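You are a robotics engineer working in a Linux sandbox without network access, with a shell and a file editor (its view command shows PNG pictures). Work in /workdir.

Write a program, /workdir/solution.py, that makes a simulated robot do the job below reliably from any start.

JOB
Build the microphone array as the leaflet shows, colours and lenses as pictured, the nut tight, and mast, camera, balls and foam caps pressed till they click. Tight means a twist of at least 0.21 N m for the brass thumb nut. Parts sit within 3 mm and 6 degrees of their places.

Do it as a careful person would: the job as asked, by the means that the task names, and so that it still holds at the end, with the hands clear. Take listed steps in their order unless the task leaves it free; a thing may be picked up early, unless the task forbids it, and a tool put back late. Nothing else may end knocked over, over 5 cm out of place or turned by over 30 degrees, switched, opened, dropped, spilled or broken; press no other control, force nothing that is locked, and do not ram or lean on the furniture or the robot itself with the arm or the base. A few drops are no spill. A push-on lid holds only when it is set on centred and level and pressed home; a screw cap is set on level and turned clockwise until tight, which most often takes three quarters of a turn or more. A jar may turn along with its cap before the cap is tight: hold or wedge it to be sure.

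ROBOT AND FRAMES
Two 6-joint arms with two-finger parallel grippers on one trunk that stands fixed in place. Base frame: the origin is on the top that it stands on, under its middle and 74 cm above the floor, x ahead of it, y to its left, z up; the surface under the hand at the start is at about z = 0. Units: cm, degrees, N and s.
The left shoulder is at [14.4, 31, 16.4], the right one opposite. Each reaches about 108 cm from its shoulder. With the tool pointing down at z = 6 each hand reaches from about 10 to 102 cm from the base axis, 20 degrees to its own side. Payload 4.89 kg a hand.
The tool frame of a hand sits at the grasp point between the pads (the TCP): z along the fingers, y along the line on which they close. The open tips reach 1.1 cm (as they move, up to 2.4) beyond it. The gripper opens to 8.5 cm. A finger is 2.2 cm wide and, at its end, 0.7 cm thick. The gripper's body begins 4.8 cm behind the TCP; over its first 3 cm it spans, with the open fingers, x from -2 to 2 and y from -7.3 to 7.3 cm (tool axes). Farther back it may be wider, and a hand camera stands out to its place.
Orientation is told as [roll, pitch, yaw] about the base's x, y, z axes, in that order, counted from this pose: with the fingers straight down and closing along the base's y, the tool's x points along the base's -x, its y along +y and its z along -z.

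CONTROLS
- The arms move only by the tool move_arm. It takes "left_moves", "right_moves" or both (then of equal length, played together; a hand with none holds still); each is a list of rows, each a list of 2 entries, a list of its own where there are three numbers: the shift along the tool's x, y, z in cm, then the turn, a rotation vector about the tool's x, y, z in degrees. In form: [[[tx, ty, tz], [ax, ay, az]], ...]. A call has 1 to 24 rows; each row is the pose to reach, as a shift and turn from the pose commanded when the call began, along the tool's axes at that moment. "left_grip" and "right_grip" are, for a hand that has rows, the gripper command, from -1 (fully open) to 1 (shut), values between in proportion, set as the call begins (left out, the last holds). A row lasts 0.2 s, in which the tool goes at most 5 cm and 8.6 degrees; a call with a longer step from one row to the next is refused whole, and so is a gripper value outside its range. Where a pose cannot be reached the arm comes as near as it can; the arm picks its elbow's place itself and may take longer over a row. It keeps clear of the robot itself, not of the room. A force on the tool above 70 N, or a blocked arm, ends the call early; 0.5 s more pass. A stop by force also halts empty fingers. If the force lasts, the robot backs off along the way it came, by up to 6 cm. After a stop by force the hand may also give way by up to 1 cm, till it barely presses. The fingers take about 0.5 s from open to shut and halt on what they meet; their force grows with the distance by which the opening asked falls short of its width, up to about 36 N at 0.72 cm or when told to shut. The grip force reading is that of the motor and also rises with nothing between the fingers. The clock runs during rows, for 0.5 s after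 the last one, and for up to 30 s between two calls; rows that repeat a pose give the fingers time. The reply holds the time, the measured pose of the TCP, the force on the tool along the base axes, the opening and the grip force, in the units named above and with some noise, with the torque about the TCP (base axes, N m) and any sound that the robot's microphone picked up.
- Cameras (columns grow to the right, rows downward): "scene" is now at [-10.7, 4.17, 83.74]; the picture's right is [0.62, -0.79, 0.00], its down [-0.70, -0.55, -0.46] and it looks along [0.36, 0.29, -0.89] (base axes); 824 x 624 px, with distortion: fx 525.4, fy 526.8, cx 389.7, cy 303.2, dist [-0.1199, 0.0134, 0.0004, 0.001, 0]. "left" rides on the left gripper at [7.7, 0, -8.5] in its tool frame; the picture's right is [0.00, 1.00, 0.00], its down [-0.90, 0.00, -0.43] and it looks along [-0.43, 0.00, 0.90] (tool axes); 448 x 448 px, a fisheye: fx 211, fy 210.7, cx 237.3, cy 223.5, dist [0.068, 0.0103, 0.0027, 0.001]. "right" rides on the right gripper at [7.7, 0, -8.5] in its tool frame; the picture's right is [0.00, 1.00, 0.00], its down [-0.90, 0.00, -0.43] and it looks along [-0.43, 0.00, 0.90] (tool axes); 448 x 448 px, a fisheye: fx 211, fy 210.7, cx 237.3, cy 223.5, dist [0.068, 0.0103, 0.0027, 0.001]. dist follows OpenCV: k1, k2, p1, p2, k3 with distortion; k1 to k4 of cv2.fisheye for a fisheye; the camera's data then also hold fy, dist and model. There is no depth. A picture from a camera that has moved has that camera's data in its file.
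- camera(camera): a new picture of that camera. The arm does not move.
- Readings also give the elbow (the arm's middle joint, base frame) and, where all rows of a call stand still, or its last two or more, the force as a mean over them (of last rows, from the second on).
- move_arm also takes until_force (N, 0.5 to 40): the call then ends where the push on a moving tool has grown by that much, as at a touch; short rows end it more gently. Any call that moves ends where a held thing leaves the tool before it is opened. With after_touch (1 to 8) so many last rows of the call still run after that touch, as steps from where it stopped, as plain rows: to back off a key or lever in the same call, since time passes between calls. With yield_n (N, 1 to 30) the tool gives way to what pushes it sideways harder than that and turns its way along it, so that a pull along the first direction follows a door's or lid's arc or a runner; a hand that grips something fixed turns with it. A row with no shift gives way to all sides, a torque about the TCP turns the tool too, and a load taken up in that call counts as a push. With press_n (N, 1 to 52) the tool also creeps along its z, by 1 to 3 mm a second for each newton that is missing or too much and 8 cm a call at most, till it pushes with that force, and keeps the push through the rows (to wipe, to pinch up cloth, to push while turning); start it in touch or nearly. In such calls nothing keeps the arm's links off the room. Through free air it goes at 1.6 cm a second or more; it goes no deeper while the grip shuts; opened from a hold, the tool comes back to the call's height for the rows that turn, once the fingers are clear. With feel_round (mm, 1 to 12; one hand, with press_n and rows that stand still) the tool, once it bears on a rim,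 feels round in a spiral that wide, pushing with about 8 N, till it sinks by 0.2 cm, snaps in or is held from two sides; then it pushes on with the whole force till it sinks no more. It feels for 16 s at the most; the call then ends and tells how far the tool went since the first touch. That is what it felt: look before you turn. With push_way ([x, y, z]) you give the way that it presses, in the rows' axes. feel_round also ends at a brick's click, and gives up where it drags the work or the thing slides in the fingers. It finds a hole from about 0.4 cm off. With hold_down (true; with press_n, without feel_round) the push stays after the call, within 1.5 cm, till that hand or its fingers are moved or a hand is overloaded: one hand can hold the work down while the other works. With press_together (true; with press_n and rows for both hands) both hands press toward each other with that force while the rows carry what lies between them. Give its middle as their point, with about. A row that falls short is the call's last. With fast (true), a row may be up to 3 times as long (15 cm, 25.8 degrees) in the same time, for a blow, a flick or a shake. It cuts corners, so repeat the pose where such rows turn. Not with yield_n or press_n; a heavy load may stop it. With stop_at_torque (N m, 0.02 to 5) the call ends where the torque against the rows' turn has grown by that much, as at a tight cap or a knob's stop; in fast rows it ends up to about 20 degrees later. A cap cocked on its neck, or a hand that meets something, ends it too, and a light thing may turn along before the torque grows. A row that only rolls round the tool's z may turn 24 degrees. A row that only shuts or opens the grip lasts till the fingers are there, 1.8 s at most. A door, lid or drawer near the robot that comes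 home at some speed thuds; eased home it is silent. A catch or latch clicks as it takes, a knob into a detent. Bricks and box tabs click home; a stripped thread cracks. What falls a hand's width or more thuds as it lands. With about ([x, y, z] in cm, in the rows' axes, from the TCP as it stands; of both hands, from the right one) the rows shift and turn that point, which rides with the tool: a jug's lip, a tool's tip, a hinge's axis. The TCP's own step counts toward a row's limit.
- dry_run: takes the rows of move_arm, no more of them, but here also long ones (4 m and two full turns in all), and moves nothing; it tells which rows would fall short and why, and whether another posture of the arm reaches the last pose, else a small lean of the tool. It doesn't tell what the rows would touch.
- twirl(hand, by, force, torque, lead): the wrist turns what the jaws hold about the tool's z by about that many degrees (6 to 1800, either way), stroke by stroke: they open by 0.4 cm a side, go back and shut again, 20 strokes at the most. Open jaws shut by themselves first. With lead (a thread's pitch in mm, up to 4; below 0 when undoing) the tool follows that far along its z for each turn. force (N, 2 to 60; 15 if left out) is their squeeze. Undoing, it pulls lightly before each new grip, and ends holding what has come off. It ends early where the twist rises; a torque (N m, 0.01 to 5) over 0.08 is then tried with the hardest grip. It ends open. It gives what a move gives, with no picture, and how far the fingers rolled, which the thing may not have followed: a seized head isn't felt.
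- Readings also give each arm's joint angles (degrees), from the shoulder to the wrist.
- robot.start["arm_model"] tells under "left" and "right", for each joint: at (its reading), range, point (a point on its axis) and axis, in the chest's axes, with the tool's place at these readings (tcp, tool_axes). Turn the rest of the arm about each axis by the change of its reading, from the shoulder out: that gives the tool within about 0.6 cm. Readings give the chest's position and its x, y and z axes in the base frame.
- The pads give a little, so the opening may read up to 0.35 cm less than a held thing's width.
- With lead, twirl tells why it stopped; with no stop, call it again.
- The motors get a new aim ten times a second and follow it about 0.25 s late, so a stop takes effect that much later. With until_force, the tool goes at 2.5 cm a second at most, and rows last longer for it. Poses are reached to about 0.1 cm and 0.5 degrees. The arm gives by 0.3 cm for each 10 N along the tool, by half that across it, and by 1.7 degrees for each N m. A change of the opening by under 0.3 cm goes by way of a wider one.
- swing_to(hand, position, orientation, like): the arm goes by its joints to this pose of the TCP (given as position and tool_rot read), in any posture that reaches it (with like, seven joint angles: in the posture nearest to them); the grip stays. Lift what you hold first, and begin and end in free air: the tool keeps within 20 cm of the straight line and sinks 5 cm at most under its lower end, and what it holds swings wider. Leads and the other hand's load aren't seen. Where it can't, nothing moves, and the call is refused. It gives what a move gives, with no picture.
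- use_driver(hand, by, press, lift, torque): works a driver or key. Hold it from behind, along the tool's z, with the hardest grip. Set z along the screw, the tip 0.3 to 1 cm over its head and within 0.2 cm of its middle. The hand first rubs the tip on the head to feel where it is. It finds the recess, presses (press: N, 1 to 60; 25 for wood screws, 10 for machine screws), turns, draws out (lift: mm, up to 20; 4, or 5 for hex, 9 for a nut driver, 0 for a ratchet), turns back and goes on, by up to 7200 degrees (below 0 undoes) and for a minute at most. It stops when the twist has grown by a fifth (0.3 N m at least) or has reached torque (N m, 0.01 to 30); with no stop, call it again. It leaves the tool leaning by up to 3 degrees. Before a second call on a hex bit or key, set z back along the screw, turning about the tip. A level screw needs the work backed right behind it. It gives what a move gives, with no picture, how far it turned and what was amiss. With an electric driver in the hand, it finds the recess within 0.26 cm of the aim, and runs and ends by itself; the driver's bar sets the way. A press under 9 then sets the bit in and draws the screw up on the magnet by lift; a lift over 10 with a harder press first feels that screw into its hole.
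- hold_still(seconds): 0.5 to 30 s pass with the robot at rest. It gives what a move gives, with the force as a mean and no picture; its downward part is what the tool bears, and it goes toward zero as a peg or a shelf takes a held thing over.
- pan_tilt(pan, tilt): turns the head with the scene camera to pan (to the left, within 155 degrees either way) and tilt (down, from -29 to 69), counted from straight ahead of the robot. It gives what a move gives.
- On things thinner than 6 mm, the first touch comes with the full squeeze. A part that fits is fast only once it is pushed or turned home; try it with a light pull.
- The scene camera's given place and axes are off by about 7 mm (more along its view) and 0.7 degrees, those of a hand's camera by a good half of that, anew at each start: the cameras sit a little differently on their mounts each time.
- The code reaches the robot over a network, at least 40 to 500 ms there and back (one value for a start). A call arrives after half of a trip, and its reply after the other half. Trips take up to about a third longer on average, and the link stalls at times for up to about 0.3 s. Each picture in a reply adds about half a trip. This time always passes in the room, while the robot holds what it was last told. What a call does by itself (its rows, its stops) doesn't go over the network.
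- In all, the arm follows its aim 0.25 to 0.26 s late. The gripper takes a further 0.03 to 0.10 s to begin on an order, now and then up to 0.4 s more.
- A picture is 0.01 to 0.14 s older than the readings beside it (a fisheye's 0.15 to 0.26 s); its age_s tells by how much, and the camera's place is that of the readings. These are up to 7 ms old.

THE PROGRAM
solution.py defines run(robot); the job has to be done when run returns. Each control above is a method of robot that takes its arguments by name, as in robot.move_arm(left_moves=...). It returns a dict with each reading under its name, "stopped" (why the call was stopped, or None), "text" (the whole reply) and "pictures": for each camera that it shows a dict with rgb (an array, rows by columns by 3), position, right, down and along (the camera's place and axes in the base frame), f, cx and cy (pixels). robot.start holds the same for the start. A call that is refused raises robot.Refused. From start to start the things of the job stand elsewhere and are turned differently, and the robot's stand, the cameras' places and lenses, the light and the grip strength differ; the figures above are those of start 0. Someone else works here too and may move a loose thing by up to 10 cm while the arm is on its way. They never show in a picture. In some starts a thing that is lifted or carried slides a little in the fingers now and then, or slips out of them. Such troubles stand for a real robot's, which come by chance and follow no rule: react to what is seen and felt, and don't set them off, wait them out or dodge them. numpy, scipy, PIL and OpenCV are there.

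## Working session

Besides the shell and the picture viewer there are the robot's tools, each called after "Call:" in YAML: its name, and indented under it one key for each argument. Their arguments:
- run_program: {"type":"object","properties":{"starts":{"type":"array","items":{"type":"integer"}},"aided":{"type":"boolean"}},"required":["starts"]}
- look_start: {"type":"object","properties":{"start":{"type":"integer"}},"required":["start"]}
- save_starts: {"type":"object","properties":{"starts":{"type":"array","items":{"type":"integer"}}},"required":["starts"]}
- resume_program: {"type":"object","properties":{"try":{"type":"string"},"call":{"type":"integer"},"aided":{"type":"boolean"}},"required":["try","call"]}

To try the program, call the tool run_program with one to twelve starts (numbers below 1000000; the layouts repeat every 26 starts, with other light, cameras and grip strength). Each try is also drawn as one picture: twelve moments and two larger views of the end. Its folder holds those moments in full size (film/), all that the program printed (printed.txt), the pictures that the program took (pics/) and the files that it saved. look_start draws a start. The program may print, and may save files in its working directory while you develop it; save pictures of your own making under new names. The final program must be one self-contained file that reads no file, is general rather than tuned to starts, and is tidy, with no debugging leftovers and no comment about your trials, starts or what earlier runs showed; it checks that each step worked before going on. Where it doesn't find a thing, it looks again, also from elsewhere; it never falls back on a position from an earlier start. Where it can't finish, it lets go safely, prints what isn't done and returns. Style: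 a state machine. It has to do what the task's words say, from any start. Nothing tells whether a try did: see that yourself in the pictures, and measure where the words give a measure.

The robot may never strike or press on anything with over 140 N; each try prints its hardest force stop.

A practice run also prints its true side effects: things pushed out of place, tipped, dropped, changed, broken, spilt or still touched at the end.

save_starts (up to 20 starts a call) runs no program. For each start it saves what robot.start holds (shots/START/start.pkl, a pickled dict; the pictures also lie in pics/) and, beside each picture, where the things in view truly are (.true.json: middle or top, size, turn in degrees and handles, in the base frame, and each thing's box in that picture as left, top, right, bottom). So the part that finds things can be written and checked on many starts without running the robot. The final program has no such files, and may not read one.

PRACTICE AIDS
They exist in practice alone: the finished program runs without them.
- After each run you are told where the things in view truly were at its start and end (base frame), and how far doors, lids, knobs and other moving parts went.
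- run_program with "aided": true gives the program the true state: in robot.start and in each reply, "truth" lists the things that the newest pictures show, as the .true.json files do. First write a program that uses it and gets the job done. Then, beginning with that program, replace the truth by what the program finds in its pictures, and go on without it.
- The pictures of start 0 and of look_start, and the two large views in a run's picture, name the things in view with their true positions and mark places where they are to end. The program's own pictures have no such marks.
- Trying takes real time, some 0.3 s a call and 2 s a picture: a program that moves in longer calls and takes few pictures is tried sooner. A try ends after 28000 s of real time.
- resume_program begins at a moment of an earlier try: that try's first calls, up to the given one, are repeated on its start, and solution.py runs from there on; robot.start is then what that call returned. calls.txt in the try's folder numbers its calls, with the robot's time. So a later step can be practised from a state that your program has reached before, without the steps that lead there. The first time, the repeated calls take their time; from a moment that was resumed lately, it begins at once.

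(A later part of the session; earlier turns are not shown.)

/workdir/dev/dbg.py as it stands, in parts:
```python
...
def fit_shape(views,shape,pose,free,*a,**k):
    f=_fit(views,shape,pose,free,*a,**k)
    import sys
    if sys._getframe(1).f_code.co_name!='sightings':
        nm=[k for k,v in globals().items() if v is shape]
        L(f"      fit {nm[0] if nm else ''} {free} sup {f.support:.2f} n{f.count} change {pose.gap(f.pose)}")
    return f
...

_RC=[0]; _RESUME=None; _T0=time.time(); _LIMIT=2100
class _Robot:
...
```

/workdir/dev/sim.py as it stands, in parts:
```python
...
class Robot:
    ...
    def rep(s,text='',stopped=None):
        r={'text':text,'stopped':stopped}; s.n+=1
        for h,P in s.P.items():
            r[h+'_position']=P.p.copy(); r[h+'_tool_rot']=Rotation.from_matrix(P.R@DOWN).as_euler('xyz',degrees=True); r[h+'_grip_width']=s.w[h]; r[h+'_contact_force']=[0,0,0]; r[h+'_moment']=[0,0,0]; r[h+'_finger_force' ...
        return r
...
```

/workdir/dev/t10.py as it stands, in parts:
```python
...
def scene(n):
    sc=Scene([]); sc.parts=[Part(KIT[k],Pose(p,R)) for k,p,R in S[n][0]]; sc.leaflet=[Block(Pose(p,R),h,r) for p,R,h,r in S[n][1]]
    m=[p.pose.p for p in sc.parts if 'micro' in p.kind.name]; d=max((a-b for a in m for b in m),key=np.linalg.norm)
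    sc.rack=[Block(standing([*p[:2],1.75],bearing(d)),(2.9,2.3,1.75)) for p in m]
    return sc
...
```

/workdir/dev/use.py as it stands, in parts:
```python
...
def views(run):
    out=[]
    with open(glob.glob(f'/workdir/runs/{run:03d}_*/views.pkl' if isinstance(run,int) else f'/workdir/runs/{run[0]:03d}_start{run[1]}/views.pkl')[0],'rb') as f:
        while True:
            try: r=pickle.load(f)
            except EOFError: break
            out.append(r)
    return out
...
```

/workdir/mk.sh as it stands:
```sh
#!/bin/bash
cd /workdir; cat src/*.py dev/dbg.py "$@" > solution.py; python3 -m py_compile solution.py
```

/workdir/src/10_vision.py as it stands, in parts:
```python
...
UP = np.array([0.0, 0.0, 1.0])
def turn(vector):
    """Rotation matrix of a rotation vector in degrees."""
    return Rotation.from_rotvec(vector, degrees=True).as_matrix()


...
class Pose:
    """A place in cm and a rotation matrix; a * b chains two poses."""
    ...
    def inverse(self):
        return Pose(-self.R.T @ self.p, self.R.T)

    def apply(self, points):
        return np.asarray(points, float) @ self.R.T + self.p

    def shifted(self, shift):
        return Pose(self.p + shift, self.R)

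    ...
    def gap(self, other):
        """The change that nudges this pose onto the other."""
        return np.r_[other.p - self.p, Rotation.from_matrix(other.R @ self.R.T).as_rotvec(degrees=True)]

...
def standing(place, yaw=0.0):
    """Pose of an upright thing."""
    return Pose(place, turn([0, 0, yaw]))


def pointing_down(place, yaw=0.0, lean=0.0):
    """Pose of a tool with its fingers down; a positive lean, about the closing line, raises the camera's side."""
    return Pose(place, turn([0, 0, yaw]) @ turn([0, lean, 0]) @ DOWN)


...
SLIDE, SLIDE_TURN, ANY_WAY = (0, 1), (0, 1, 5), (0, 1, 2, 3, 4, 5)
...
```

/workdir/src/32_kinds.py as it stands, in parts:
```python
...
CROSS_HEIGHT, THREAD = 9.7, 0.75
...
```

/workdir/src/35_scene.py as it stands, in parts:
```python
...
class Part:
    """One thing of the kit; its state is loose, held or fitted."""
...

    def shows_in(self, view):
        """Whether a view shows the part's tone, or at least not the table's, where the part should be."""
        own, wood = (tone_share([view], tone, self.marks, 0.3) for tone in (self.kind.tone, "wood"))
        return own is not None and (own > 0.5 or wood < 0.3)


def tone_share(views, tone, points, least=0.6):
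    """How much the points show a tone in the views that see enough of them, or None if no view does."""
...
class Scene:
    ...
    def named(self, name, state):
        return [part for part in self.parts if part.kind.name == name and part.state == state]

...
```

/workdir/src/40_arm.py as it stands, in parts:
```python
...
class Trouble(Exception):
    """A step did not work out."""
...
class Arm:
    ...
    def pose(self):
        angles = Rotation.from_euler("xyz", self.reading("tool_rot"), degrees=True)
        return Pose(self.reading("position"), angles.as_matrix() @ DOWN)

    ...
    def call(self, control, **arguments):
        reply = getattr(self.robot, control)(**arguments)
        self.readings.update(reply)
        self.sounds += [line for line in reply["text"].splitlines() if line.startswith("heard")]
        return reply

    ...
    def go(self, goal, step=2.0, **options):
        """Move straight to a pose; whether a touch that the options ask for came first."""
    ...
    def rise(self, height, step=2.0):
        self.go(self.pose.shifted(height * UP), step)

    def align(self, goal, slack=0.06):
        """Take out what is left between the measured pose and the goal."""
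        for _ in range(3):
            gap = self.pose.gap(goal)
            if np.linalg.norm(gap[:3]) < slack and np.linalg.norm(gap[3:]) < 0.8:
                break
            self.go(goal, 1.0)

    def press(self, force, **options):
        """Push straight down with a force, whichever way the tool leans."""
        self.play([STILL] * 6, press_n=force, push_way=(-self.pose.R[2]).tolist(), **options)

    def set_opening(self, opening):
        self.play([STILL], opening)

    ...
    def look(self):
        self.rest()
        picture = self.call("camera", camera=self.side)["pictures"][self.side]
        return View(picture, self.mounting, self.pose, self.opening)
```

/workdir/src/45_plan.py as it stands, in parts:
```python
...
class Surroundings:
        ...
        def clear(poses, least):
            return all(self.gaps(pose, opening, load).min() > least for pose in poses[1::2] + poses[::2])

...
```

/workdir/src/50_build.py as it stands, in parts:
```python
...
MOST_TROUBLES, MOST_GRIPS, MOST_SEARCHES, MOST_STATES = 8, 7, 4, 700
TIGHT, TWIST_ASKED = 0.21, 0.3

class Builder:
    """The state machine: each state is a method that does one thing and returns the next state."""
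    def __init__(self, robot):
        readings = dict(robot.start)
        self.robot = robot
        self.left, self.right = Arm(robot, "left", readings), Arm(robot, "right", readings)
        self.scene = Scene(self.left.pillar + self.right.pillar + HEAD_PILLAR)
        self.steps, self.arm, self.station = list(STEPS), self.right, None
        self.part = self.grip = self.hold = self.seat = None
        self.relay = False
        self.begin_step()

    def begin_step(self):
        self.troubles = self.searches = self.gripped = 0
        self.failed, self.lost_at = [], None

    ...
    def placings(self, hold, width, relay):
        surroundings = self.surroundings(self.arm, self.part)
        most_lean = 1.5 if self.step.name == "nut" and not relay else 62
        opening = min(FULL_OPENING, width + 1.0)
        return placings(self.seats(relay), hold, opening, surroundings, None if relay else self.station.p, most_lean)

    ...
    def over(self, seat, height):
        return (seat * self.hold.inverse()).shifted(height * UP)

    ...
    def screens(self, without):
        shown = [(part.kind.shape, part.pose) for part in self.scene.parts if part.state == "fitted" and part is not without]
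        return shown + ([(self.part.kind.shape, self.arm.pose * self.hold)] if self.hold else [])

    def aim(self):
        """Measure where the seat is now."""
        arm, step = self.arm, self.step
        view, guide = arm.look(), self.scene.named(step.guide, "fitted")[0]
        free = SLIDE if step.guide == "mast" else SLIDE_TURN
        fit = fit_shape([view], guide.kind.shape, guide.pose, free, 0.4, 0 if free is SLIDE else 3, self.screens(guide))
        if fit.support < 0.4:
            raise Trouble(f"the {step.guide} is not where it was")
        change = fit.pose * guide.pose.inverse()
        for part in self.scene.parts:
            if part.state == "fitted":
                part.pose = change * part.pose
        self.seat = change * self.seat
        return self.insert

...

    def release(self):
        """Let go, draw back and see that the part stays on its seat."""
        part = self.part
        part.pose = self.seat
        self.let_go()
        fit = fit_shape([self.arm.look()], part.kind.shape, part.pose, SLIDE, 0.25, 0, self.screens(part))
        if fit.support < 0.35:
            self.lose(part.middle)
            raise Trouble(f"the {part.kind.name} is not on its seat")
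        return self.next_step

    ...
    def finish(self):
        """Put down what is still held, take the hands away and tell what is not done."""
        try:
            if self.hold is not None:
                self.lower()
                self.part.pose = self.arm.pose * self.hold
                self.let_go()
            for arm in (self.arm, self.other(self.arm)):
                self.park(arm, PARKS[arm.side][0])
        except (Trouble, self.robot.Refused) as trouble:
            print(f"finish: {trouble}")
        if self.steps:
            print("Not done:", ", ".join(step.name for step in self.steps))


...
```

```bash
cd /workdir && export OMP_NUM_THREADS=1 && python3 - <<'E'
from dev.ed import sub
s=open('src/50_build.py').read()
a=s.index('    def aim(self):'); b=s.index('    def release(self):')
s=s[:a]+'''    def measure_hold(self, view):
        """Find out how the part has slid in the fingers; the wide cross may also have tipped."""
        arm, kind = self.arm, self.part.kind
        held, free = arm.pose * self.hold, (0,)
        pinch = standing(held.apply(kind.pinch * UP), arm.pose.yaw)
        if kind.name == "cross":
            tipped = (pinch * Pose(axes=turn([0, angle, 0])) * pinch.inverse() * held for angle in sorted(range(-72, 73, 3), key=abs))
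            held, free = max(tipped, key=lambda pose: Part(kind, pose).likeness(view)), (0, 4)
        fit = fit_shape([view], kind.shape, held, free, 0.5, 3, basis=pinch.R)
        self.hold = arm.pose.inverse() * (fit.pose if fit.support > 0.4 else held)

    def aim(self):
        """Measure where the part and its seat are now."""
        arm, step = self.arm, self.step
        view, guide = arm.look(), self.scene.named(step.guide, "fitted")[0]
        self.measure_hold(view)
        if (arm.pose * self.hold).tilt > 7:
            raise Trouble(f"the {step.name} has tipped in the fingers")
        free = SLIDE if step.guide == "mast" else SLIDE_TURN
        fit = fit_shape([view], guide.kind.shape, guide.pose, free, 0.4, 0 if free is SLIDE else 3, self.screens(guide))
        if fit.support < 0.4:
            raise Trouble(f"the {step.guide} is not where it was")
        change = fit.pose * guide.pose.inverse()
        for part in self.scene.parts:
            if part.state == "fitted":
                part.pose = change * part.pose
        self.seat = change * self.seat
        return self.insert

    def height(self):
        return (self.arm.pose * self.hold).p[2] - self.seat.p[2]

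    def seated(self):
        return any("snap" in sound for sound in self.arm.sounds) if self.step.clicks else -0.48 < self.height() < 0.25

    def insert(self):
        """Push the part straight down onto its seat; feel round for the way in if it catches on a rim."""
        arm, step = self.arm, self.step
        arm.sounds.clear()
        if not arm.go(self.over(self.seat, step.entry + 0.5), 0.5, until_force=4):
            arm.align(self.over(self.seat, step.entry + 0.5))
            arm.go(self.over(self.seat, -0.7), 0.15, until_force=4 if step.name == "nut" else 7)
        if not self.seated() and 0.2 < self.height() < step.entry + 0.5:
            arm.press(9, feel_round=5)
        if not self.seated() and self.height() < max(0.4, step.entry - 0.2):
            arm.press(12 if step.frame == "cross" else 20, yield_n=2)
        if self.seated():
            return self.tighten if step.name == "nut" else self.release
        self.misses += 1
        if self.misses % 2 == 0:
            raise Trouble(f"the {step.name} stopped {self.height():.2f} cm over its seat")
        arm.rise(step.entry + 2.0 - self.height(), 0.4)
        return self.aim

    def tighten(self):
        """Screw the nut down until the twist has risen; a nut that locks too early is taken off again."""
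        arm, axis, turned = self.arm, self.arm.pose.p[:2], 0.0
        for _ in range(7):
            reply = arm.call("twirl", hand=arm.side, by=720, force=15, lead=10 * PITCH, torque=TWIST)
            turned += abs(reply["fingers rolled"])
            if "torque asked" in (reply["stopped"] or ""):
                break
            arm.align(pointing_down([*axis, arm.pose.p[2]], arm.pose.yaw), 0.1)
        else:
            self.left_undone.append("tightening the nut")
        if turned * PITCH / 360 < THREAD - 0.25:
            arm.call("twirl", hand=arm.side, by=-min(1800, turned + 360), force=15, lead=-10 * PITCH)
            arm.set_opening(0)
            raise Trouble("the nut locked before it was down")
        self.seat = self.seat.shifted(-THREAD * UP)
        return self.release

'''+s[b:]
s=s.replace('TIGHT, TWIST_ASKED = 0.21, 0.3','TWIST, PITCH = 0.3, 0.125')
s=s.replace('self.troubles = self.searches = self.gripped = 0','self.troubles = self.searches = self.gripped = self.misses = 0')
s=s.replace('''        self.relay = False
        self.begin_step()''','''        self.relay, self.left_undone = False, []
        self.begin_step()''')
s=s.replace('''        if self.steps:
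            print("Not done:", ", ".join(step.name for step in self.steps))''','''        self.left_undone += [f"fitting the {step.name}" for step in self.steps]
        if self.left_undone:
            print("Not done:", ", ".join(self.left_undone))''')
s=s.replace('''        most_lean = 1.5 if self.step.name == "nut" and not relay else 62
''','''        most_lean = 62 if relay else {"nut": 1.5, "cross": 15}.get(self.step.name, 62)
''')
open('src/50_build.py','w').write(s)
sub('35_scene.py','''    def shows_in(self, view):''','''    def likeness(self, view):
        """How much a view shows the part's tones where they should be."""
        return np.mean([tone_share([view], tone, self.pose.apply(points), 0) or 0 for tone, points in self.kind.marks])

    def shows_in(self, view):''')
E
grep -n "twirl" -A3 dev/sim.py | head; grep -rn "rolled" dev/*.py | head -3; python3 - <<'E'
from dev.t19 import *
class A: pass
for run,i in (((31,11),51),((31,11),57),((31,1),55),((30,0),60)):
    r=views(run)[i]; b=Builder.__new__(Builder); b.arm=A(); b.arm.pose=Pose(*r['tool']); b.hold=Pose(*r['hold']); b.part=cur(r); h0=b.hold
    b.measure_hold(mk(r)); print(h0.gap(b.hold),(b.arm.pose*b.hold).tilt)
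E
```

```text
25:    def twirl(s,**k): return s.rep('rose to the torque','rose to the torque')
26-U.fit_shape=lambda v,sh,pose,*a,**k: Fit(pose,1,100)
27-U.tone_share=lambda *a,**k:1.0
28-U.face_forward=lambda v,p:p
dev/e9.py:6:        if r['fingers rolled']<990: break
[ -0.61   0.    -0.68   0.11 -50.19  -0.2 ] 50.38778135038872
[ 0.05  0.   -0.    0.   -0.37 -0.  ] 0.12292478190213794
[-0.05  0.   -0.01  0.   -0.45 -0.  ] 0.5267152990137864
[-0.05  0.   -0.01 -0.   -0.27  0.  ] 0.3731089081786803
```

```bash
cd /workdir && export OMP_NUM_THREADS=1 && python3 - <<'E'
from dev.ed import sub
sub('/workdir/dev/sim.py',"return s.rep('rose to the torque','rose to the torque')","return {**s.rep('','torque asked'),'fingers rolled':2160}")
sub('/workdir/dev/dbg.py',"_LIMIT=2100","_LIMIT=3000")
E
timeout 200 python3 -m dev.sim 11 5 | cut -c1-300; ./mk.sh
```

```text
5 74s 379 calls 2380 rows [47. -5.] edge -34 crossL l20 c2.7 RELAY | set [ 6. 82.] 
11 80s 376 calls 2381 rows [47. -5.] edge -34 crossL l30 c3.6 RELAY | set [16. 81.] 
```

Call:
run_program:
  starts: [2,3,5,6,12,15]
  aided: true

```text
start 2: the program ran to its end; ended at 1149 s after 665 calls; force stops 0; side effects: none; picture: runs/032_start2/film.png
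truly, at the start (base frame, cm): array base middle [29.1, 40.2, 3.4], turned -85.0 degrees; white cross middle [23.5, 60.5, 0.4], turned 3.0 degrees; rubber mount middle [16.9, 36.6, 0.9], turned -75.0 degrees; red pencil microphone middle [32.3, 12.1, 3.7], turned -103.0 degrees; rubber mount middle [27.5, 28.6, 0.9], turned -100.0 degrees; yellow pencil microphone middle [34.7, 22.3, 3.7], turned -103.0 degrees; rubber mount middle [23.8, 13.7, 0.9], turned -82.0 degrees; green pencil microphone middle [31.1, 7.1, 3.7], turned -103.0 degrees; rubber mount middle [25.1, 8.0, 0.9], turned -92.0 degrees; blue pencil microphone middle [33.5, 17.2, 3.7], turned -103.0 degrees; square mast middle [15.3, 73.7, 5.3], turned -89.0 degrees; brass thumb nut middle [23.0, 75.5, 0.8], turned -128.0 degrees; stereo camera middle [36.9, 71.3, 1.7], turned -118.0 degrees; round foam cap middle [14.4, 30.4, 1.9], turned -72.0 degrees; round foam cap middle [17.1, 22.5, 1.9], turned -97.0 degrees; round foam cap middle [24.3, 18.8, 1.9], turned -91.0 degrees
truly, at the end (base frame, cm): array base middle [45.6, -2.2, 3.4], turned -90.0 degrees; white cross middle [45.6, -2.2, 10.1], turned -91.0 degrees; rubber mount middle [52.3, 4.3, 10.6], turned -164.0 degrees; red pencil microphone middle [39.0, 4.4, 11.8], turned -90.0 degrees; rubber mount middle [39.1, 4.4, 10.6], turned -91.0 degrees; yellow pencil microphone middle [38.8, -8.8, 11.8], turned 91.0 degrees; rubber mount middle [38.9, -8.8, 10.6], turned 61.0 degrees; green pencil microphone middle [52.1, -8.9, 11.8], turned -135.0 degrees; rubber mount middle [52.1, -8.9, 10.6], turned -121.0 degrees; blue pencil microphone middle [52.3, 4.3, 11.8], turned -119.0 degrees; square mast middle [45.6, -2.2, 6.5], turned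 180.0 degrees; brass thumb nut middle [45.6, -2.2, 11.3], turned 93.0 degrees; stereo camera middle [40.1, -2.2, 3.4], turned -90.0 degrees; round foam cap middle [38.8, -8.8, 14.8], turned -27.0 degrees; round foam cap middle [52.3, 4.3, 14.8], turned -128.0 degrees; round foam cap middle [52.1, -8.9, 14.8], turned 73.0 degrees
sight: the base is not where it was
approach: the right arm stopped short: out of reach

start 3: the program ran to its end; ended at 1114 s after 661 calls; force stops 0; side effects: none; picture: runs/032_start3/film.png
truly, at the start (base frame, cm): array base middle [22.7, 41.5, 3.4], turned -99.0 degrees; white cross middle [28.5, 60.4, 0.4], turned 4.0 degrees; rubber mount middle [13.7, 26.5, 0.9], turned -110.0 degrees; red pencil microphone middle [31.3, 12.4, 3.7], turned -94.0 degrees; rubber mount middle [34.7, 31.0, 0.9], turned -62.0 degrees; yellow pencil microphone middle [32.0, 22.8, 3.7], turned -94.0 degrees; rubber mount middle [13.0, 17.0, 0.9], turned -84.0 degrees; green pencil microphone middle [31.0, 7.2, 3.7], turned -94.0 degrees; rubber mount middle [37.9, 5.8, 0.9], turned -79.0 degrees; blue pencil microphone middle [31.7, 17.6, 3.7], turned -94.0 degrees; square mast middle [12.1, 76.4, 5.3], turned -115.0 degrees; brass thumb nut middle [17.1, 74.0, 0.8], turned -87.0 degrees; stereo camera middle [43.0, 67.0, 1.7], turned -82.0 degrees; round foam cap middle [19.3, 29.1, 1.9], turned -57.0 degrees; round foam cap middle [19.3, 22.0, 1.9], turned -96.0 degrees; round foam cap middle [20.4, 13.5, 1.9], turned -56.0 degrees
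truly, at the end (base frame, cm): array base middle [51.7, -3.5, 3.4], turned -90.0 degrees; white cross middle [51.8, -3.4, 10.1], turned -90.0 degrees; rubber mount middle [58.3, -10.0, 10.6], turned -151.0 degrees; red pencil microphone middle [45.2, 3.2, 11.8], turned -93.0 degrees; rubber mount middle [45.2, 3.2, 10.6], turned -53.0 degrees; yellow pencil microphone middle [45.1, -10.0, 11.8], turned 86.0 degrees; rubber mount middle [45.1, -10.0, 10.6], turned -13.0 degrees; green pencil microphone middle [58.3, -10.0, 11.8], turned -94.0 degrees; rubber mount middle [58.3, 3.2, 10.6], turned -29.0 degrees; blue pencil microphone middle [58.3, 3.2, 11.8], turned -126.0 degrees; square mast middle [51.7, -3.5, 6.5], turned 90.0 degrees; brass thumb nut middle [51.7, -3.5, 11.3], turned 133.0 degrees; stereo camera middle [46.2, -3.5, 3.4], turned -90.0 degrees; round foam cap middle [58.3, 3.2, 14.8], turned -103.0 degrees; round foam cap middle [45.1, -10.0, 14.8], turned -52.0 degrees; round foam cap middle [58.3, -10.0, 14.8], turned 108.0 degrees

start 5: the program ran to its end; ended at 1454 s after 660 calls; force stops 0; side effects: none; picture: runs/032_start5/film.png
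truly, at the start (base frame, cm): array base middle [28.0, 37.8, 3.4], turned -93.0 degrees; white cross middle [22.5, 58.9, 0.4], turned 3.0 degrees; rubber mount middle [13.7, 28.9, 0.9], turned -79.0 degrees; red pencil microphone middle [33.6, 14.7, 3.7], turned -90.0 degrees; rubber mount middle [26.5, 24.7, 0.9], turned -82.0 degrees; yellow pencil microphone middle [33.6, 25.1, 3.7], turned -90.0 degrees; rubber mount middle [25.3, 15.2, 0.9], turned -74.0 degrees; green pencil microphone middle [33.5, 9.5, 3.7], turned -90.0 degrees; rubber mount middle [25.0, 6.6, 0.9], turned -95.0 degrees; blue pencil microphone middle [33.6, 19.9, 3.7], turned -90.0 degrees; square mast middle [7.9, 65.9, 5.3], turned -105.0 degrees; brass thumb nut middle [27.9, 73.2, 0.8], turned -72.0 degrees; stereo camera middle [40.0, 67.5, 1.7], turned -76.0 degrees; round foam cap middle [20.5, 26.3, 1.9], turned -101.0 degrees; round foam cap middle [8.9, 21.2, 1.9], turned -76.0 degrees; round foam cap middle [14.4, 16.2, 1.9], turned -87.0 degrees
truly, at the end (base frame, cm): array base middle [48.6, 0.8, 3.4], turned -90.0 degrees; white cross middle [48.6, 0.9, 10.1], turned -90.0 degrees; rubber mount middle [42.0, 7.4, 10.6], turned -79.0 degrees; red pencil microphone middle [42.0, 7.4, 11.8], turned -89.0 degrees; rubber mount middle [55.1, 7.5, 10.6], turned -34.0 degrees; yellow pencil microphone middle [42.1, -5.8, 11.8], turned 100.0 degrees; rubber mount middle [55.2, -5.7, 10.6], turned 46.0 degrees; green pencil microphone middle [55.2, -5.6, 11.8], turned -105.0 degrees; rubber mount middle [42.0, -5.8, 10.6], turned -83.0 degrees; blue pencil microphone middle [55.1, 7.5, 11.8], turned -106.0 degrees; square mast middle [48.6, 0.8, 6.5], turned 90.0 degrees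; brass thumb nut middle [48.6, 0.8, 11.3], turned 156.0 degrees; stereo camera middle [43.1, 0.8, 3.4], turned -90.0 degrees; round foam cap middle [42.0, 7.4, 14.8], turned -116.0 degrees; round foam cap middle [42.1, -5.8, 14.8], turned -30.0 degrees; round foam cap middle [55.1, 7.5, 14.8], turned -117.0 degrees

start 6: the program ran to its end; ended at 382 s after 278 calls; force stops 8, the hardest at 74 N; side effects: none; picture: runs/032_start6/film.png
truly, at the start (base frame, cm): array base middle [27.8, 40.5, 3.4], turned -90.0 degrees; white cross middle [23.5, 61.5, 0.4], turned 4.0 degrees; rubber mount middle [16.5, 31.9, 0.9], turned -70.0 degrees; red pencil microphone middle [32.7, 16.5, 3.7], turned -90.0 degrees; rubber mount middle [25.2, 28.6, 0.9], turned -94.0 degrees; yellow pencil microphone middle [32.7, 26.9, 3.7], turned -90.0 degrees; rubber mount middle [24.7, 22.0, 0.9], turned -106.0 degrees; green pencil microphone middle [32.7, 11.3, 3.7], turned -90.0 degrees; rubber mount middle [14.0, 14.4, 0.9], turned -95.0 degrees; blue pencil microphone middle [32.7, 21.7, 3.7], turned -90.0 degrees; square mast middle [11.1, 64.2, 5.3], turned -68.0 degrees; brass thumb nut middle [18.5, 75.0, 0.8], turned -113.0 degrees; stereo camera middle [44.6, 73.6, 1.7], turned -95.0 degrees; round foam cap middle [10.0, 30.7, 1.9], turned -84.0 degrees; round foam cap middle [16.0, 20.4, 1.9], turned -73.0 degrees; round foam cap middle [10.6, 25.4, 1.9], turned -62.0 degrees
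truly, at the end (base frame, cm): array base middle [27.8, 40.5, 3.4], turned -90.0 degrees; white cross middle [23.5, 61.5, 0.4], turned 4.0 degrees; rubber mount middle [16.5, 31.9, 0.9], turned -70.0 degrees; red pencil microphone middle [32.7, 16.5, 3.7], turned -90.0 degrees; rubber mount middle [25.2, 28.6, 0.9], turned -94.0 degrees; yellow pencil microphone middle [32.7, 26.9, 3.7], turned -90.0 degrees; rubber mount middle [24.7, 22.0, 0.9], turned -106.0 degrees; green pencil microphone middle [32.7, 11.3, 3.7], turned -90.0 degrees; rubber mount middle [14.0, 14.4, 0.9], turned -95.0 degrees; blue pencil microphone middle [32.7, 21.7, 3.7], turned -90.0 degrees; square mast middle [11.1, 64.2, 5.3], turned -68.0 degrees; brass thumb nut middle [18.5, 75.0, 0.8], turned -113.0 degrees; stereo camera middle [44.6, 73.6, 1.7], turned -95.0 degrees; round foam cap middle [10.0, 30.7, 1.9], turned -84.0 degrees; round foam cap middle [16.0, 20.4, 1.9], turned -73.0 degrees; round foam cap middle [10.6, 25.4, 1.9], turned -62.0 degrees
take_stock: the left arm stopped short: stopped in row 5 (left hand): the force on the tool passed its limit at 73 N (the readings are from after the stop); the commanded pose is now the measured one
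take_stock: the left arm stopped short: stopped in row 5 (left hand): the force on the tool passed its limit at 74 N (the readings are from after the stop); the commanded pose is now the measured one
take_stock: the left arm stopped short: stopped in row 4 (left hand): the force on the tool passed its limit at 70 N (the readings are from after the stop); the commanded pose is now the measured one
take_stock: the left arm stopped short: stopped in row 4 (left hand): the force on the tool passed its limit at 70 N (the readings are from after the stop); the commanded pose is now the measured one
take_stock: the left arm stopped short: stopped in row 3 (left hand): the force on the tool passed its limit at 70 N (the readings are from after the stop); the commanded pose is now the measured one
take_stock: the left arm stopped short: stopped in row 2 (left hand): the force on the tool passed its limit at 70 N (the readings are from after the stop); the commanded pose is now the measured one
take_stock: the left arm stopped short: stopped in row 4 (left hand): the force on the tool passed its limit at 70 N (the readings are from after the stop); the commanded pose is now the measured one
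take_stock: the left arm stopped short: stopped in row 3 (left hand): the force on the tool passed its limit at 70 N (the readings are from after the stop); the commanded pose is now the measured one
Not done: fitting the base, fitting the camera, fitting the ball, fitting the ball, fitting the ball, fitting the mast, fitting the cross, fitting the nut, fitting the mount, fitting the mount, fitting the mount, fitting the mount, fitting the red microphone, fitting the yellow microphone, fitting the green microphone, fitting the blue microphone, fitting the cap, fitting the cap, fitting the cap, fitting the cap

start 12: the program ran to its end; ended at 1225 s after 756 calls; force stops 0; side effects: none; picture: runs/032_start12/film.png
truly, at the start (base frame, cm): array base middle [22.4, 40.3, 3.4], turned -106.0 degrees; white cross middle [26.8, 60.3, 0.4], turned 1.0 degrees; rubber mount middle [24.0, 25.7, 0.9], turned -74.0 degrees; red pencil microphone middle [31.7, 15.4, 3.7], turned -88.0 degrees; rubber mount middle [25.5, 20.3, 0.9], turned -90.0 degrees; yellow pencil microphone middle [31.2, 25.8, 3.7], turned -88.0 degrees; rubber mount middle [25.0, 13.4, 0.9], turned -99.0 degrees; green pencil microphone middle [31.9, 10.2, 3.7], turned -88.0 degrees; rubber mount middle [25.3, 8.3, 0.9], turned -89.0 degrees; blue pencil microphone middle [31.4, 20.6, 3.7], turned -88.0 degrees; square mast middle [9.2, 72.5, 5.3], turned -66.0 degrees; brass thumb nut middle [13.1, 60.4, 0.8], turned -53.0 degrees; stereo camera middle [22.2, 78.1, 1.7], turned -53.0 degrees; round foam cap middle [14.0, 27.5, 1.9], turned -94.0 degrees; round foam cap middle [8.2, 26.6, 1.9], turned -72.0 degrees; round foam cap middle [12.4, 11.6, 1.9], turned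 -112.0 degrees
truly, at the end (base frame, cm): array base middle [47.0, -4.4, 3.4], turned -90.0 degrees; white cross middle [47.0, -4.4, 10.1], turned -90.0 degrees; rubber mount middle [40.4, 2.3, 10.6], turned -73.0 degrees; red pencil microphone middle [40.4, 2.3, 11.8], turned -78.0 degrees; rubber mount middle [40.3, -11.0, 10.6], turned -29.0 degrees; yellow pencil microphone middle [40.3, -11.0, 11.8], turned 92.0 degrees; rubber mount middle [53.7, 2.1, 10.6], turned -59.0 degrees; green pencil microphone middle [53.5, -11.0, 11.8], turned -88.0 degrees; rubber mount middle [53.5, -11.0, 10.6], turned 165.0 degrees; blue pencil microphone middle [53.7, 2.1, 11.8], turned -117.0 degrees; square mast middle [47.0, -4.4, 6.5], turned -180.0 degrees; brass thumb nut middle [47.0, -4.4, 11.3], turned 119.0 degrees; stereo camera middle [41.5, -4.4, 3.4], turned -90.0 degrees; round foam cap middle [53.5, -11.0, 14.8], turned 55.0 degrees; round foam cap middle [53.7, 2.1, 14.8], turned -119.0 degrees; round foam cap middle [40.3, -11.0, 14.8], turned -66.0 degrees
sight: the ball is not where it was

start 15: the program ran to its end; ended at 1496 s after 766 calls; force stops 1, the hardest at 70 N; side effects: none; picture: runs/032_start15/film.png
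truly, at the start (base frame, cm): array base middle [28.2, 42.0, 3.4], turned -87.0 degrees; white cross middle [25.6, 62.0, 0.4], turned -1.0 degrees; rubber mount middle [25.8, 29.0, 0.9], turned -68.0 degrees; red pencil microphone middle [35.5, 18.9, 3.7], turned -98.0 degrees; rubber mount middle [26.7, 21.9, 0.9], turned -98.0 degrees; yellow pencil microphone middle [36.8, 29.2, 3.7], turned -98.0 degrees; rubber mount middle [12.1, 12.3, 0.9], turned -79.0 degrees; green pencil microphone middle [34.8, 13.7, 3.7], turned -98.0 degrees; rubber mount middle [26.7, 13.0, 0.9], turned -92.0 degrees; blue pencil microphone middle [36.1, 24.0, 3.7], turned -98.0 degrees; square mast middle [13.4, 71.4, 5.3], turned -98.0 degrees; brass thumb nut middle [37.1, 65.3, 0.8], turned -89.0 degrees; stereo camera middle [37.2, 71.7, 1.7], turned -82.0 degrees; round foam cap middle [14.2, 32.8, 1.9], turned -74.0 degrees; round foam cap middle [18.5, 23.5, 1.9], turned -79.0 degrees; round foam cap middle [17.1, 14.6, 1.9], turned -90.0 degrees
truly, at the end (base frame, cm): array base middle [47.9, -7.4, 3.4], turned -90.0 degrees; white cross middle [47.9, -7.4, 10.1], turned -90.0 degrees; rubber mount middle [41.3, -0.7, 10.6], turned -57.0 degrees; red pencil microphone middle [41.4, -0.8, 11.8], turned -64.0 degrees; rubber mount middle [41.3, -13.9, 10.6], turned -21.0 degrees; yellow pencil microphone middle [41.3, -13.9, 11.8], turned 83.0 degrees; rubber mount middle [54.5, -0.8, 10.6], turned -49.0 degrees; green pencil microphone middle [54.6, -14.0, 11.8], turned -88.0 degrees; rubber mount middle [54.6, -14.0, 10.6], turned -88.0 degrees; blue pencil microphone middle [54.5, -0.8, 11.8], turned -125.0 degrees; square mast middle [47.9, -7.4, 6.5], turned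 90.0 degrees; brass thumb nut middle [47.9, -7.4, 11.3], turned 164.0 degrees; stereo camera middle [42.4, -7.4, 3.4], turned -89.0 degrees; round foam cap middle [54.5, -0.8, 14.8], turned -118.0 degrees; round foam cap middle [41.4, -0.8, 14.8], turned -64.0 degrees; round foam cap middle [41.3, -13.9, 14.8], turned 65.0 degrees
take_stock: the left arm stopped short: stopped in row 3 (left hand): the force on the tool passed its limit at 70 N (the readings are from after the stop); the commanded pose is now the measured one
sight: the ball is not where it was
sight: the ball is not where it was
insert: the red microphone stopped 3.43 cm over its seat
approach: there is no way to take the cap
```

```bash
cd /workdir; for n in 2 3 5 6 12 15; do echo "== $n"; ./lg.sh 032_start$n 330 | grep "!!!\|TB\|FINISH\|RELAY\|Error\|tw7"; done
```

```text
== 2
#120 [base] right t157.3 w196 p19 |s v26TB[3.11, 0.67, 0.07]t0 .31(d0.47 r1.4) !!! Trouble('the base is not where it was') RECOVER SEARCH v27TB[3.11, 0.67, 0.07]t0 v28TB[3.11, 0.67, 0.07]t0 v29TB[3.11, 0.67, 0.07]t0
#139 [base] right t198.4 w234 p21 |s v30TB[0.21, 0.06, 0.07]t0 .73 |t .61 SET_DOWN .75
#314 [nut] left t479.5 w574 p32 |s .95 |t .64 |a .83 .79 <feel_round> tw720 tw720 tw720 tw11the twist at the wrist rose to the torque asked for |r .83
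#421 [mount] right t786.1 w1010 p44 !!! Trouble('the right arm stopped short: out of reach') RECOVER
#474 [red microphone] right t832.6 w1081 p52 |s v77TB[0.21, -0.05, -0.0]t0 .71 |t .34 |a .54 .65 |r .89
#501 [yellow microphone] right t873.3 w1143 p59 |s v81TB[0.23, 0.09, -0.0]t0 .68 |t .35 |a .38 .65 |r .79
#614 [cap] right t1069.3 w1478 p86 |s v101TB[0.21, -0.02, 0.03]t0 .84 |t .56 |a .60(d0.29 r0.0) .62 |r .84
#663 FINISH  right t1144.1 c663 w1593 p89
== 3
#146 [camera] left t217.8 w263 p21 |s .81(d0.35 r0.4) |t .68 |a v31TB[-0.03, -0.31, 0.07]t0 .52(d0.36 r0.0) .75 |r .86
#307 [nut] left t442.5 w534 p33 |s .92 |t .87 |a .77 .73 <feel_round> tw720 tw720 tw720 tw21the twist at the wrist rose to the torque asked for |r .91
#659 FINISH  right t1109.5 c659 w1555 p81
== 5
#146 [camera] left t292.2 w304 p24 |s .76 |t v30TB[0.15, -0.26, 0.0]t0 .72 |a v31TB[0.05, -0.27, -0.03]t0 .73 .70 <feel_round> |r .79
#274 [cross] left t534.0 w569 p35 lean20 RELAY |s .89 |t v50TB[-0.03, 0.27, -0.0]t0 .61(d0.32 r0.0) SET_DOWN .80
#329 [nut] left t626.5 w683 p38 |s .90 |t .79 |a .54 .75 <feel_round> tw720 tw720 tw720 tw31the twist at the wrist rose to the torque asked for |r .78
#485 [yellow microphone] right t1084.5 w1299 p62 |s .65 |t .55 |a .71(d0.26 r0.0) .68 <feel_round> |r v83TB[-0.05, -0.26, -0.0]t0 .82
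#585 [cap] right t1299.2 w1595 p84 |s .82 |t .50 |a .39 .68 <feel_round> |r v99TB[0.05, -0.22, 0.03]t0 .79
#609 [cap] right t1354.8 w1716 p86 |s v100TB[-0.13, 4.82, 0.03]t0 .84 |t v101TB[-0.1, 4.76, 0.03]t0 .54 |a .30 .72 <feel_round> |r .87
#633 [cap] right t1400.7 w1793 p87 |s .91 |t .50 |a v106TB[-0.24, -0.07, -0.02]t0 .29 .72 <feel_round> |r .90
#658 FINISH  right t1446.9 c658 w1870 p89
== 6
 GET_BEARINGS TAKE_STOCK !!! Trouble('the left arm stopped short: stopped in row 5 (left hand): the force on the tool passed its limit  RECOVER TAKE_STOCK !!! Trouble('the left arm stopped short: stopped in row 5 (left hand): the force on the tool passed its limit  RECOVER TAKE_STOCK !!! Trouble('the left arm stopped short: stop
== 12
#120 [base] right t155.2 w190 p19 |s .70 |t v27TB[0.21, 0.07, 0.07]t0 .47 SET_DOWN .67(d0.26 r0.2)
#180 [ball] right t277.6 w327 p24 |s .39(d0.65 r0.0) !!! Trouble('the ball is not where it was') RECOVER SEARCH
#330 [nut] left t484.4 w588 p37 lean20 RELAY |s .84 |t .68 SET_DOWN .69
#408 [nut] right t538.7 w668 p42 |s .90 |t .48 |a .38 .78 <feel_round> tw720 tw720 tw720 tw11the twist at the wrist rose to the torque asked for |r v63TB[0.21, 0.07, 0.05]t0 .90
#469 [mount] right t764.8 w999 p50 |s .76 |t v69TB[0.21, -0.12, 0.1]t0 .52 |a .53 .77 <feel_round> |r .71
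#497 [mount] right t810.2 w1062 p52 |s .92 |t v73TB[0.21, 0.12, -0.0]t1 .52 |a .50 .86 <feel_round> |r .86
#523 [mount] right t848.5 w1115 p54 |s .97 |t .88 |a .55 .79 <feel_round> |r v79TB[0.21, 0.06, -0.0]t0 .78
#550 [red microphone] right t886.6 w1177 p59 |s .72 |t .44 |a .39 .60 <feel_round> |r v83TB[0.29, 0.09, -0.0]t0 .76
#628 [blue microphone] right t1015.3 w1397 p77 |s .72 |t .38 |a .32 .77 <feel_round> |r v95TB[0.26, -0.04, -0.0]t0 .76
#729 [cap] right t1183.2 w1712 p86 |s .91 |t .29 |a .46 .67 <feel_round> |r v111TB[0.29, -0.08, 0.03]t0 .83
#754 FINISH  right t1219.8 c754 w1787 p88
== 15
 GET_BEARINGS TAKE_STOCK !!! Trouble('the left arm stopped short: stopped in row 3 (left hand): the force on the tool passed its limit  RECOVER TAKE_STOCK cal  0.0089 cal  0.0104 station [48.31 -7.32  0.  ] lacking []
#149 [base] right t231.7 w240 p16 |s .80 |t .58 SET_DOWN v34TB[-0.29, -0.13, 0.07]t0 .76
#178 [camera] left t307.2 w315 p18 |s v35TB[-0.01, -0.26, 0.0]t0 .70 |t .73 |a .73 .51 |r .76
#256 [ball] right t436.3 w450 p23 |s .48 !!! Trouble('the ball is not where it was') RECOVER SEARCH
#275 [ball] right t468.8 w486 p24 |s .40(d0.40 r0.0) !!! Trouble('the ball is not where it was') RECOVER SEARCH
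#319 [mast] left t548.6 w583 p31 |s .85 |t .66 |a v61TB[0.0, 0.07, -0.21]t1 .40 .81 <feel_round> |r .84
#349 [cross] left t598.4 w648 p32 lean10 |s v63TB[-0.21, -0.08, -0.0]t0 .77 |t .60 |a .55 .95 |r .71
#377 [nut] left t649.0 w709 p34 |s .88 |t .86 |a .56 .72 <feel_round> tw720 tw720 tw720 tw27the twist at the wrist rose to the torque asked for |r .81
#463 [mount] right t957.2 w1110 p41 |s v79TB[-0.21, -0.06, -0.0]t0 .97 |t .44 |a .56 .87 |r .96
#485 [mount] right t994.2 w1161 p43 |s v83TB[-0.25, -0.03, -0.0]t0 .97 |t .79 |a .83 .83 <feel_round> |r .90
#513 [red microphone] right t1037.0 w1225 p48 |s .71 |t .47 |a v89TB[0.02, 0.02, -0.69]t0 .51(d0.38 r0.0) .69 |a v90TB[0.01, 0.41, -0.64]t1 .55 .67 !!! Trouble('the red microphone stopped 3.43 cm over its seat') RECOVER SET_DOWN v91TB[-0.11, 0.43, -0.0]t0 .84(d0.46 r0.0)
#597 [green microphone] right t1184.8 w1437 p68 |s v100TB[0.27, -0.18, -0.0]t0 .74(d0.45 r0.0) |t .39 |a .43 .72 <feel_round> |r .84
#725 [cap] right t1433.5 w1857 p84 !!! Trouble('there is no way to take the cap') RECOVER
#763 FINISH  right t1488.7 c763 w1943 p88
```

```bash
cd /workdir && ls && wc -l src/*.py dev/dbg.py && cat mk.sh lg.sh raw.sh rs.sh
```

```text
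__pycache__
dev
lg.sh
m.png
m1.png
m2.png
m3.png
m4.png
mk.sh
pics
raw.sh
rs.sh
runs
shots
solution.py
src
start0
summ.py
   12 src/00_head.py
  471 src/10_vision.py
   74 src/20_calib.py
   35 src/30_shapes.py
   97 src/32_kinds.py
  255 src/35_scene.py
  194 src/40_arm.py
  193 src/45_plan.py
  513 src/50_build.py
  111 dev/dbg.py
 1955 total
#!/bin/bash
cd /workdir; cat src/*.py dev/dbg.py "$@" > solution.py; python3 -m py_compile solution.py
#!/bin/bash
# compact per-step log
python3 - "$@" <<'P'
import sys,glob,re
f=glob.glob(f'/workdir/runs/{sys.argv[1]}/log.txt')[0]; out=[]; cur=''
for l in open(f):
    l=l.rstrip(); s=l.strip()
    if l.startswith('        c'):
        for k in ('left the tool','thud','feel_round','crack','overload','blocked'):
            if k in l: cur+=' <'+k+'>'
        if 'twir' in l: cur+=' tw'+(re.search(r'rolled: ([-\d]+)',l) or [0,'?'])[1]+(re.search(r"stopped: ([^']*)",l) or [0,''])[1][:60]
        continue
    if s.startswith('SNAP'): out.append(cur); cur='#'+s[5:]; continue
    if not l.startswith(' '):
        w=s.split()[0]
        if w=='approach': cur+=' '+re.sub(r' c\d+','',s[9:])
        elif w in('search','recover','set_down','finish','inspect','get_bearings','take_stock','put_back') : cur+=' '+w.upper()+(' '+s.split(']')[1] if w=='finish' else '')
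        elif w in('sight','take','aim','release'): cur+=' |'+w[0]
    elif s.startswith('fit'):
        m=re.search(r'sup (\S+) n\d+ change \[(.*)\]',s); c=[float(x) for x in m[2].split()]
        d=(c[0]**2+c[1]**2+c[2]**2)**.5; r=(c[3]**2+c[4]**2+c[5]**2)**.5
        cur+=' '+m[1][1:]+(f'(d{d:.2f} r{r:.1f})' if d>0.25 or r>2.5 else '')
    elif s.startswith('view'):
        m=re.search(r'view (\d+) tb \[(.*)\] yaw (\S+) tilt (\S+)',s)
        if m:
            c=[float(x) for x in m[2].split()]
            if max(map(abs,c))>0.2 or float(m[4])>2: cur+=f' v{m[1]}TB{c}t{m[4]}'
    elif s.startswith('grip'):
        m=re.search(r't(\d+)\.\d cost (\S+) open \S+ relay (\w+)',s); cur+=(f' lean{180-int(m[1])}' if m[1]!='180' else '')+(' RELAY' if m[3]=='True' else '')
    elif s.startswith(('!!!','station','Trace','File','REFUSED')) or 'Error' in s: cur+=' '+s[:110]
    elif s.startswith('calib'): cur+=' cal '+s[-22:-15]
out.append(cur); print('\n'.join(o[:int(sys.argv[2]) if len(sys.argv)>2 else 420] for o in out[:int(sys.argv[3]) if len(sys.argv)>3 else 60]))
P
#!/bin/bash
# raw.sh run from to
awk -v a=$2 -v b=$3 '/^        c[0-9]/{n=substr($1,2)+0} n>=a&&n<=b' /workdir/runs/$1/log.txt | grep -v " hold " | sed "s/right_//g; s/left_//g; s/'//g; s/push_way: \[[^]]*\], //; s/^ *//; s/the force on the tool changed.*/touch/; s/; the commanded.*//; s/(\(left\|right\) hand)//" | cut -c1-${4:-210}
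#!/bin/bash
# rs.sh run call [extra files]: build a program that resumes from the snapshot at that call
cd /workdir; python3 - "$1" "$2" <<'PY'
import sys,glob,pickle,base64,zlib
f=open(glob.glob(f'runs/{sys.argv[1]}*/snaps.pkl')[0],'rb')
while True:
    s=pickle.load(f)
    if s['call']==int(sys.argv[2]): break
open('dev/_res.py','w').write('_RESUME=%r\n'%base64.b64encode(zlib.compress(pickle.dumps(s))))
PY
shift 2; ./mk.sh dev/_res.py "$@"
```

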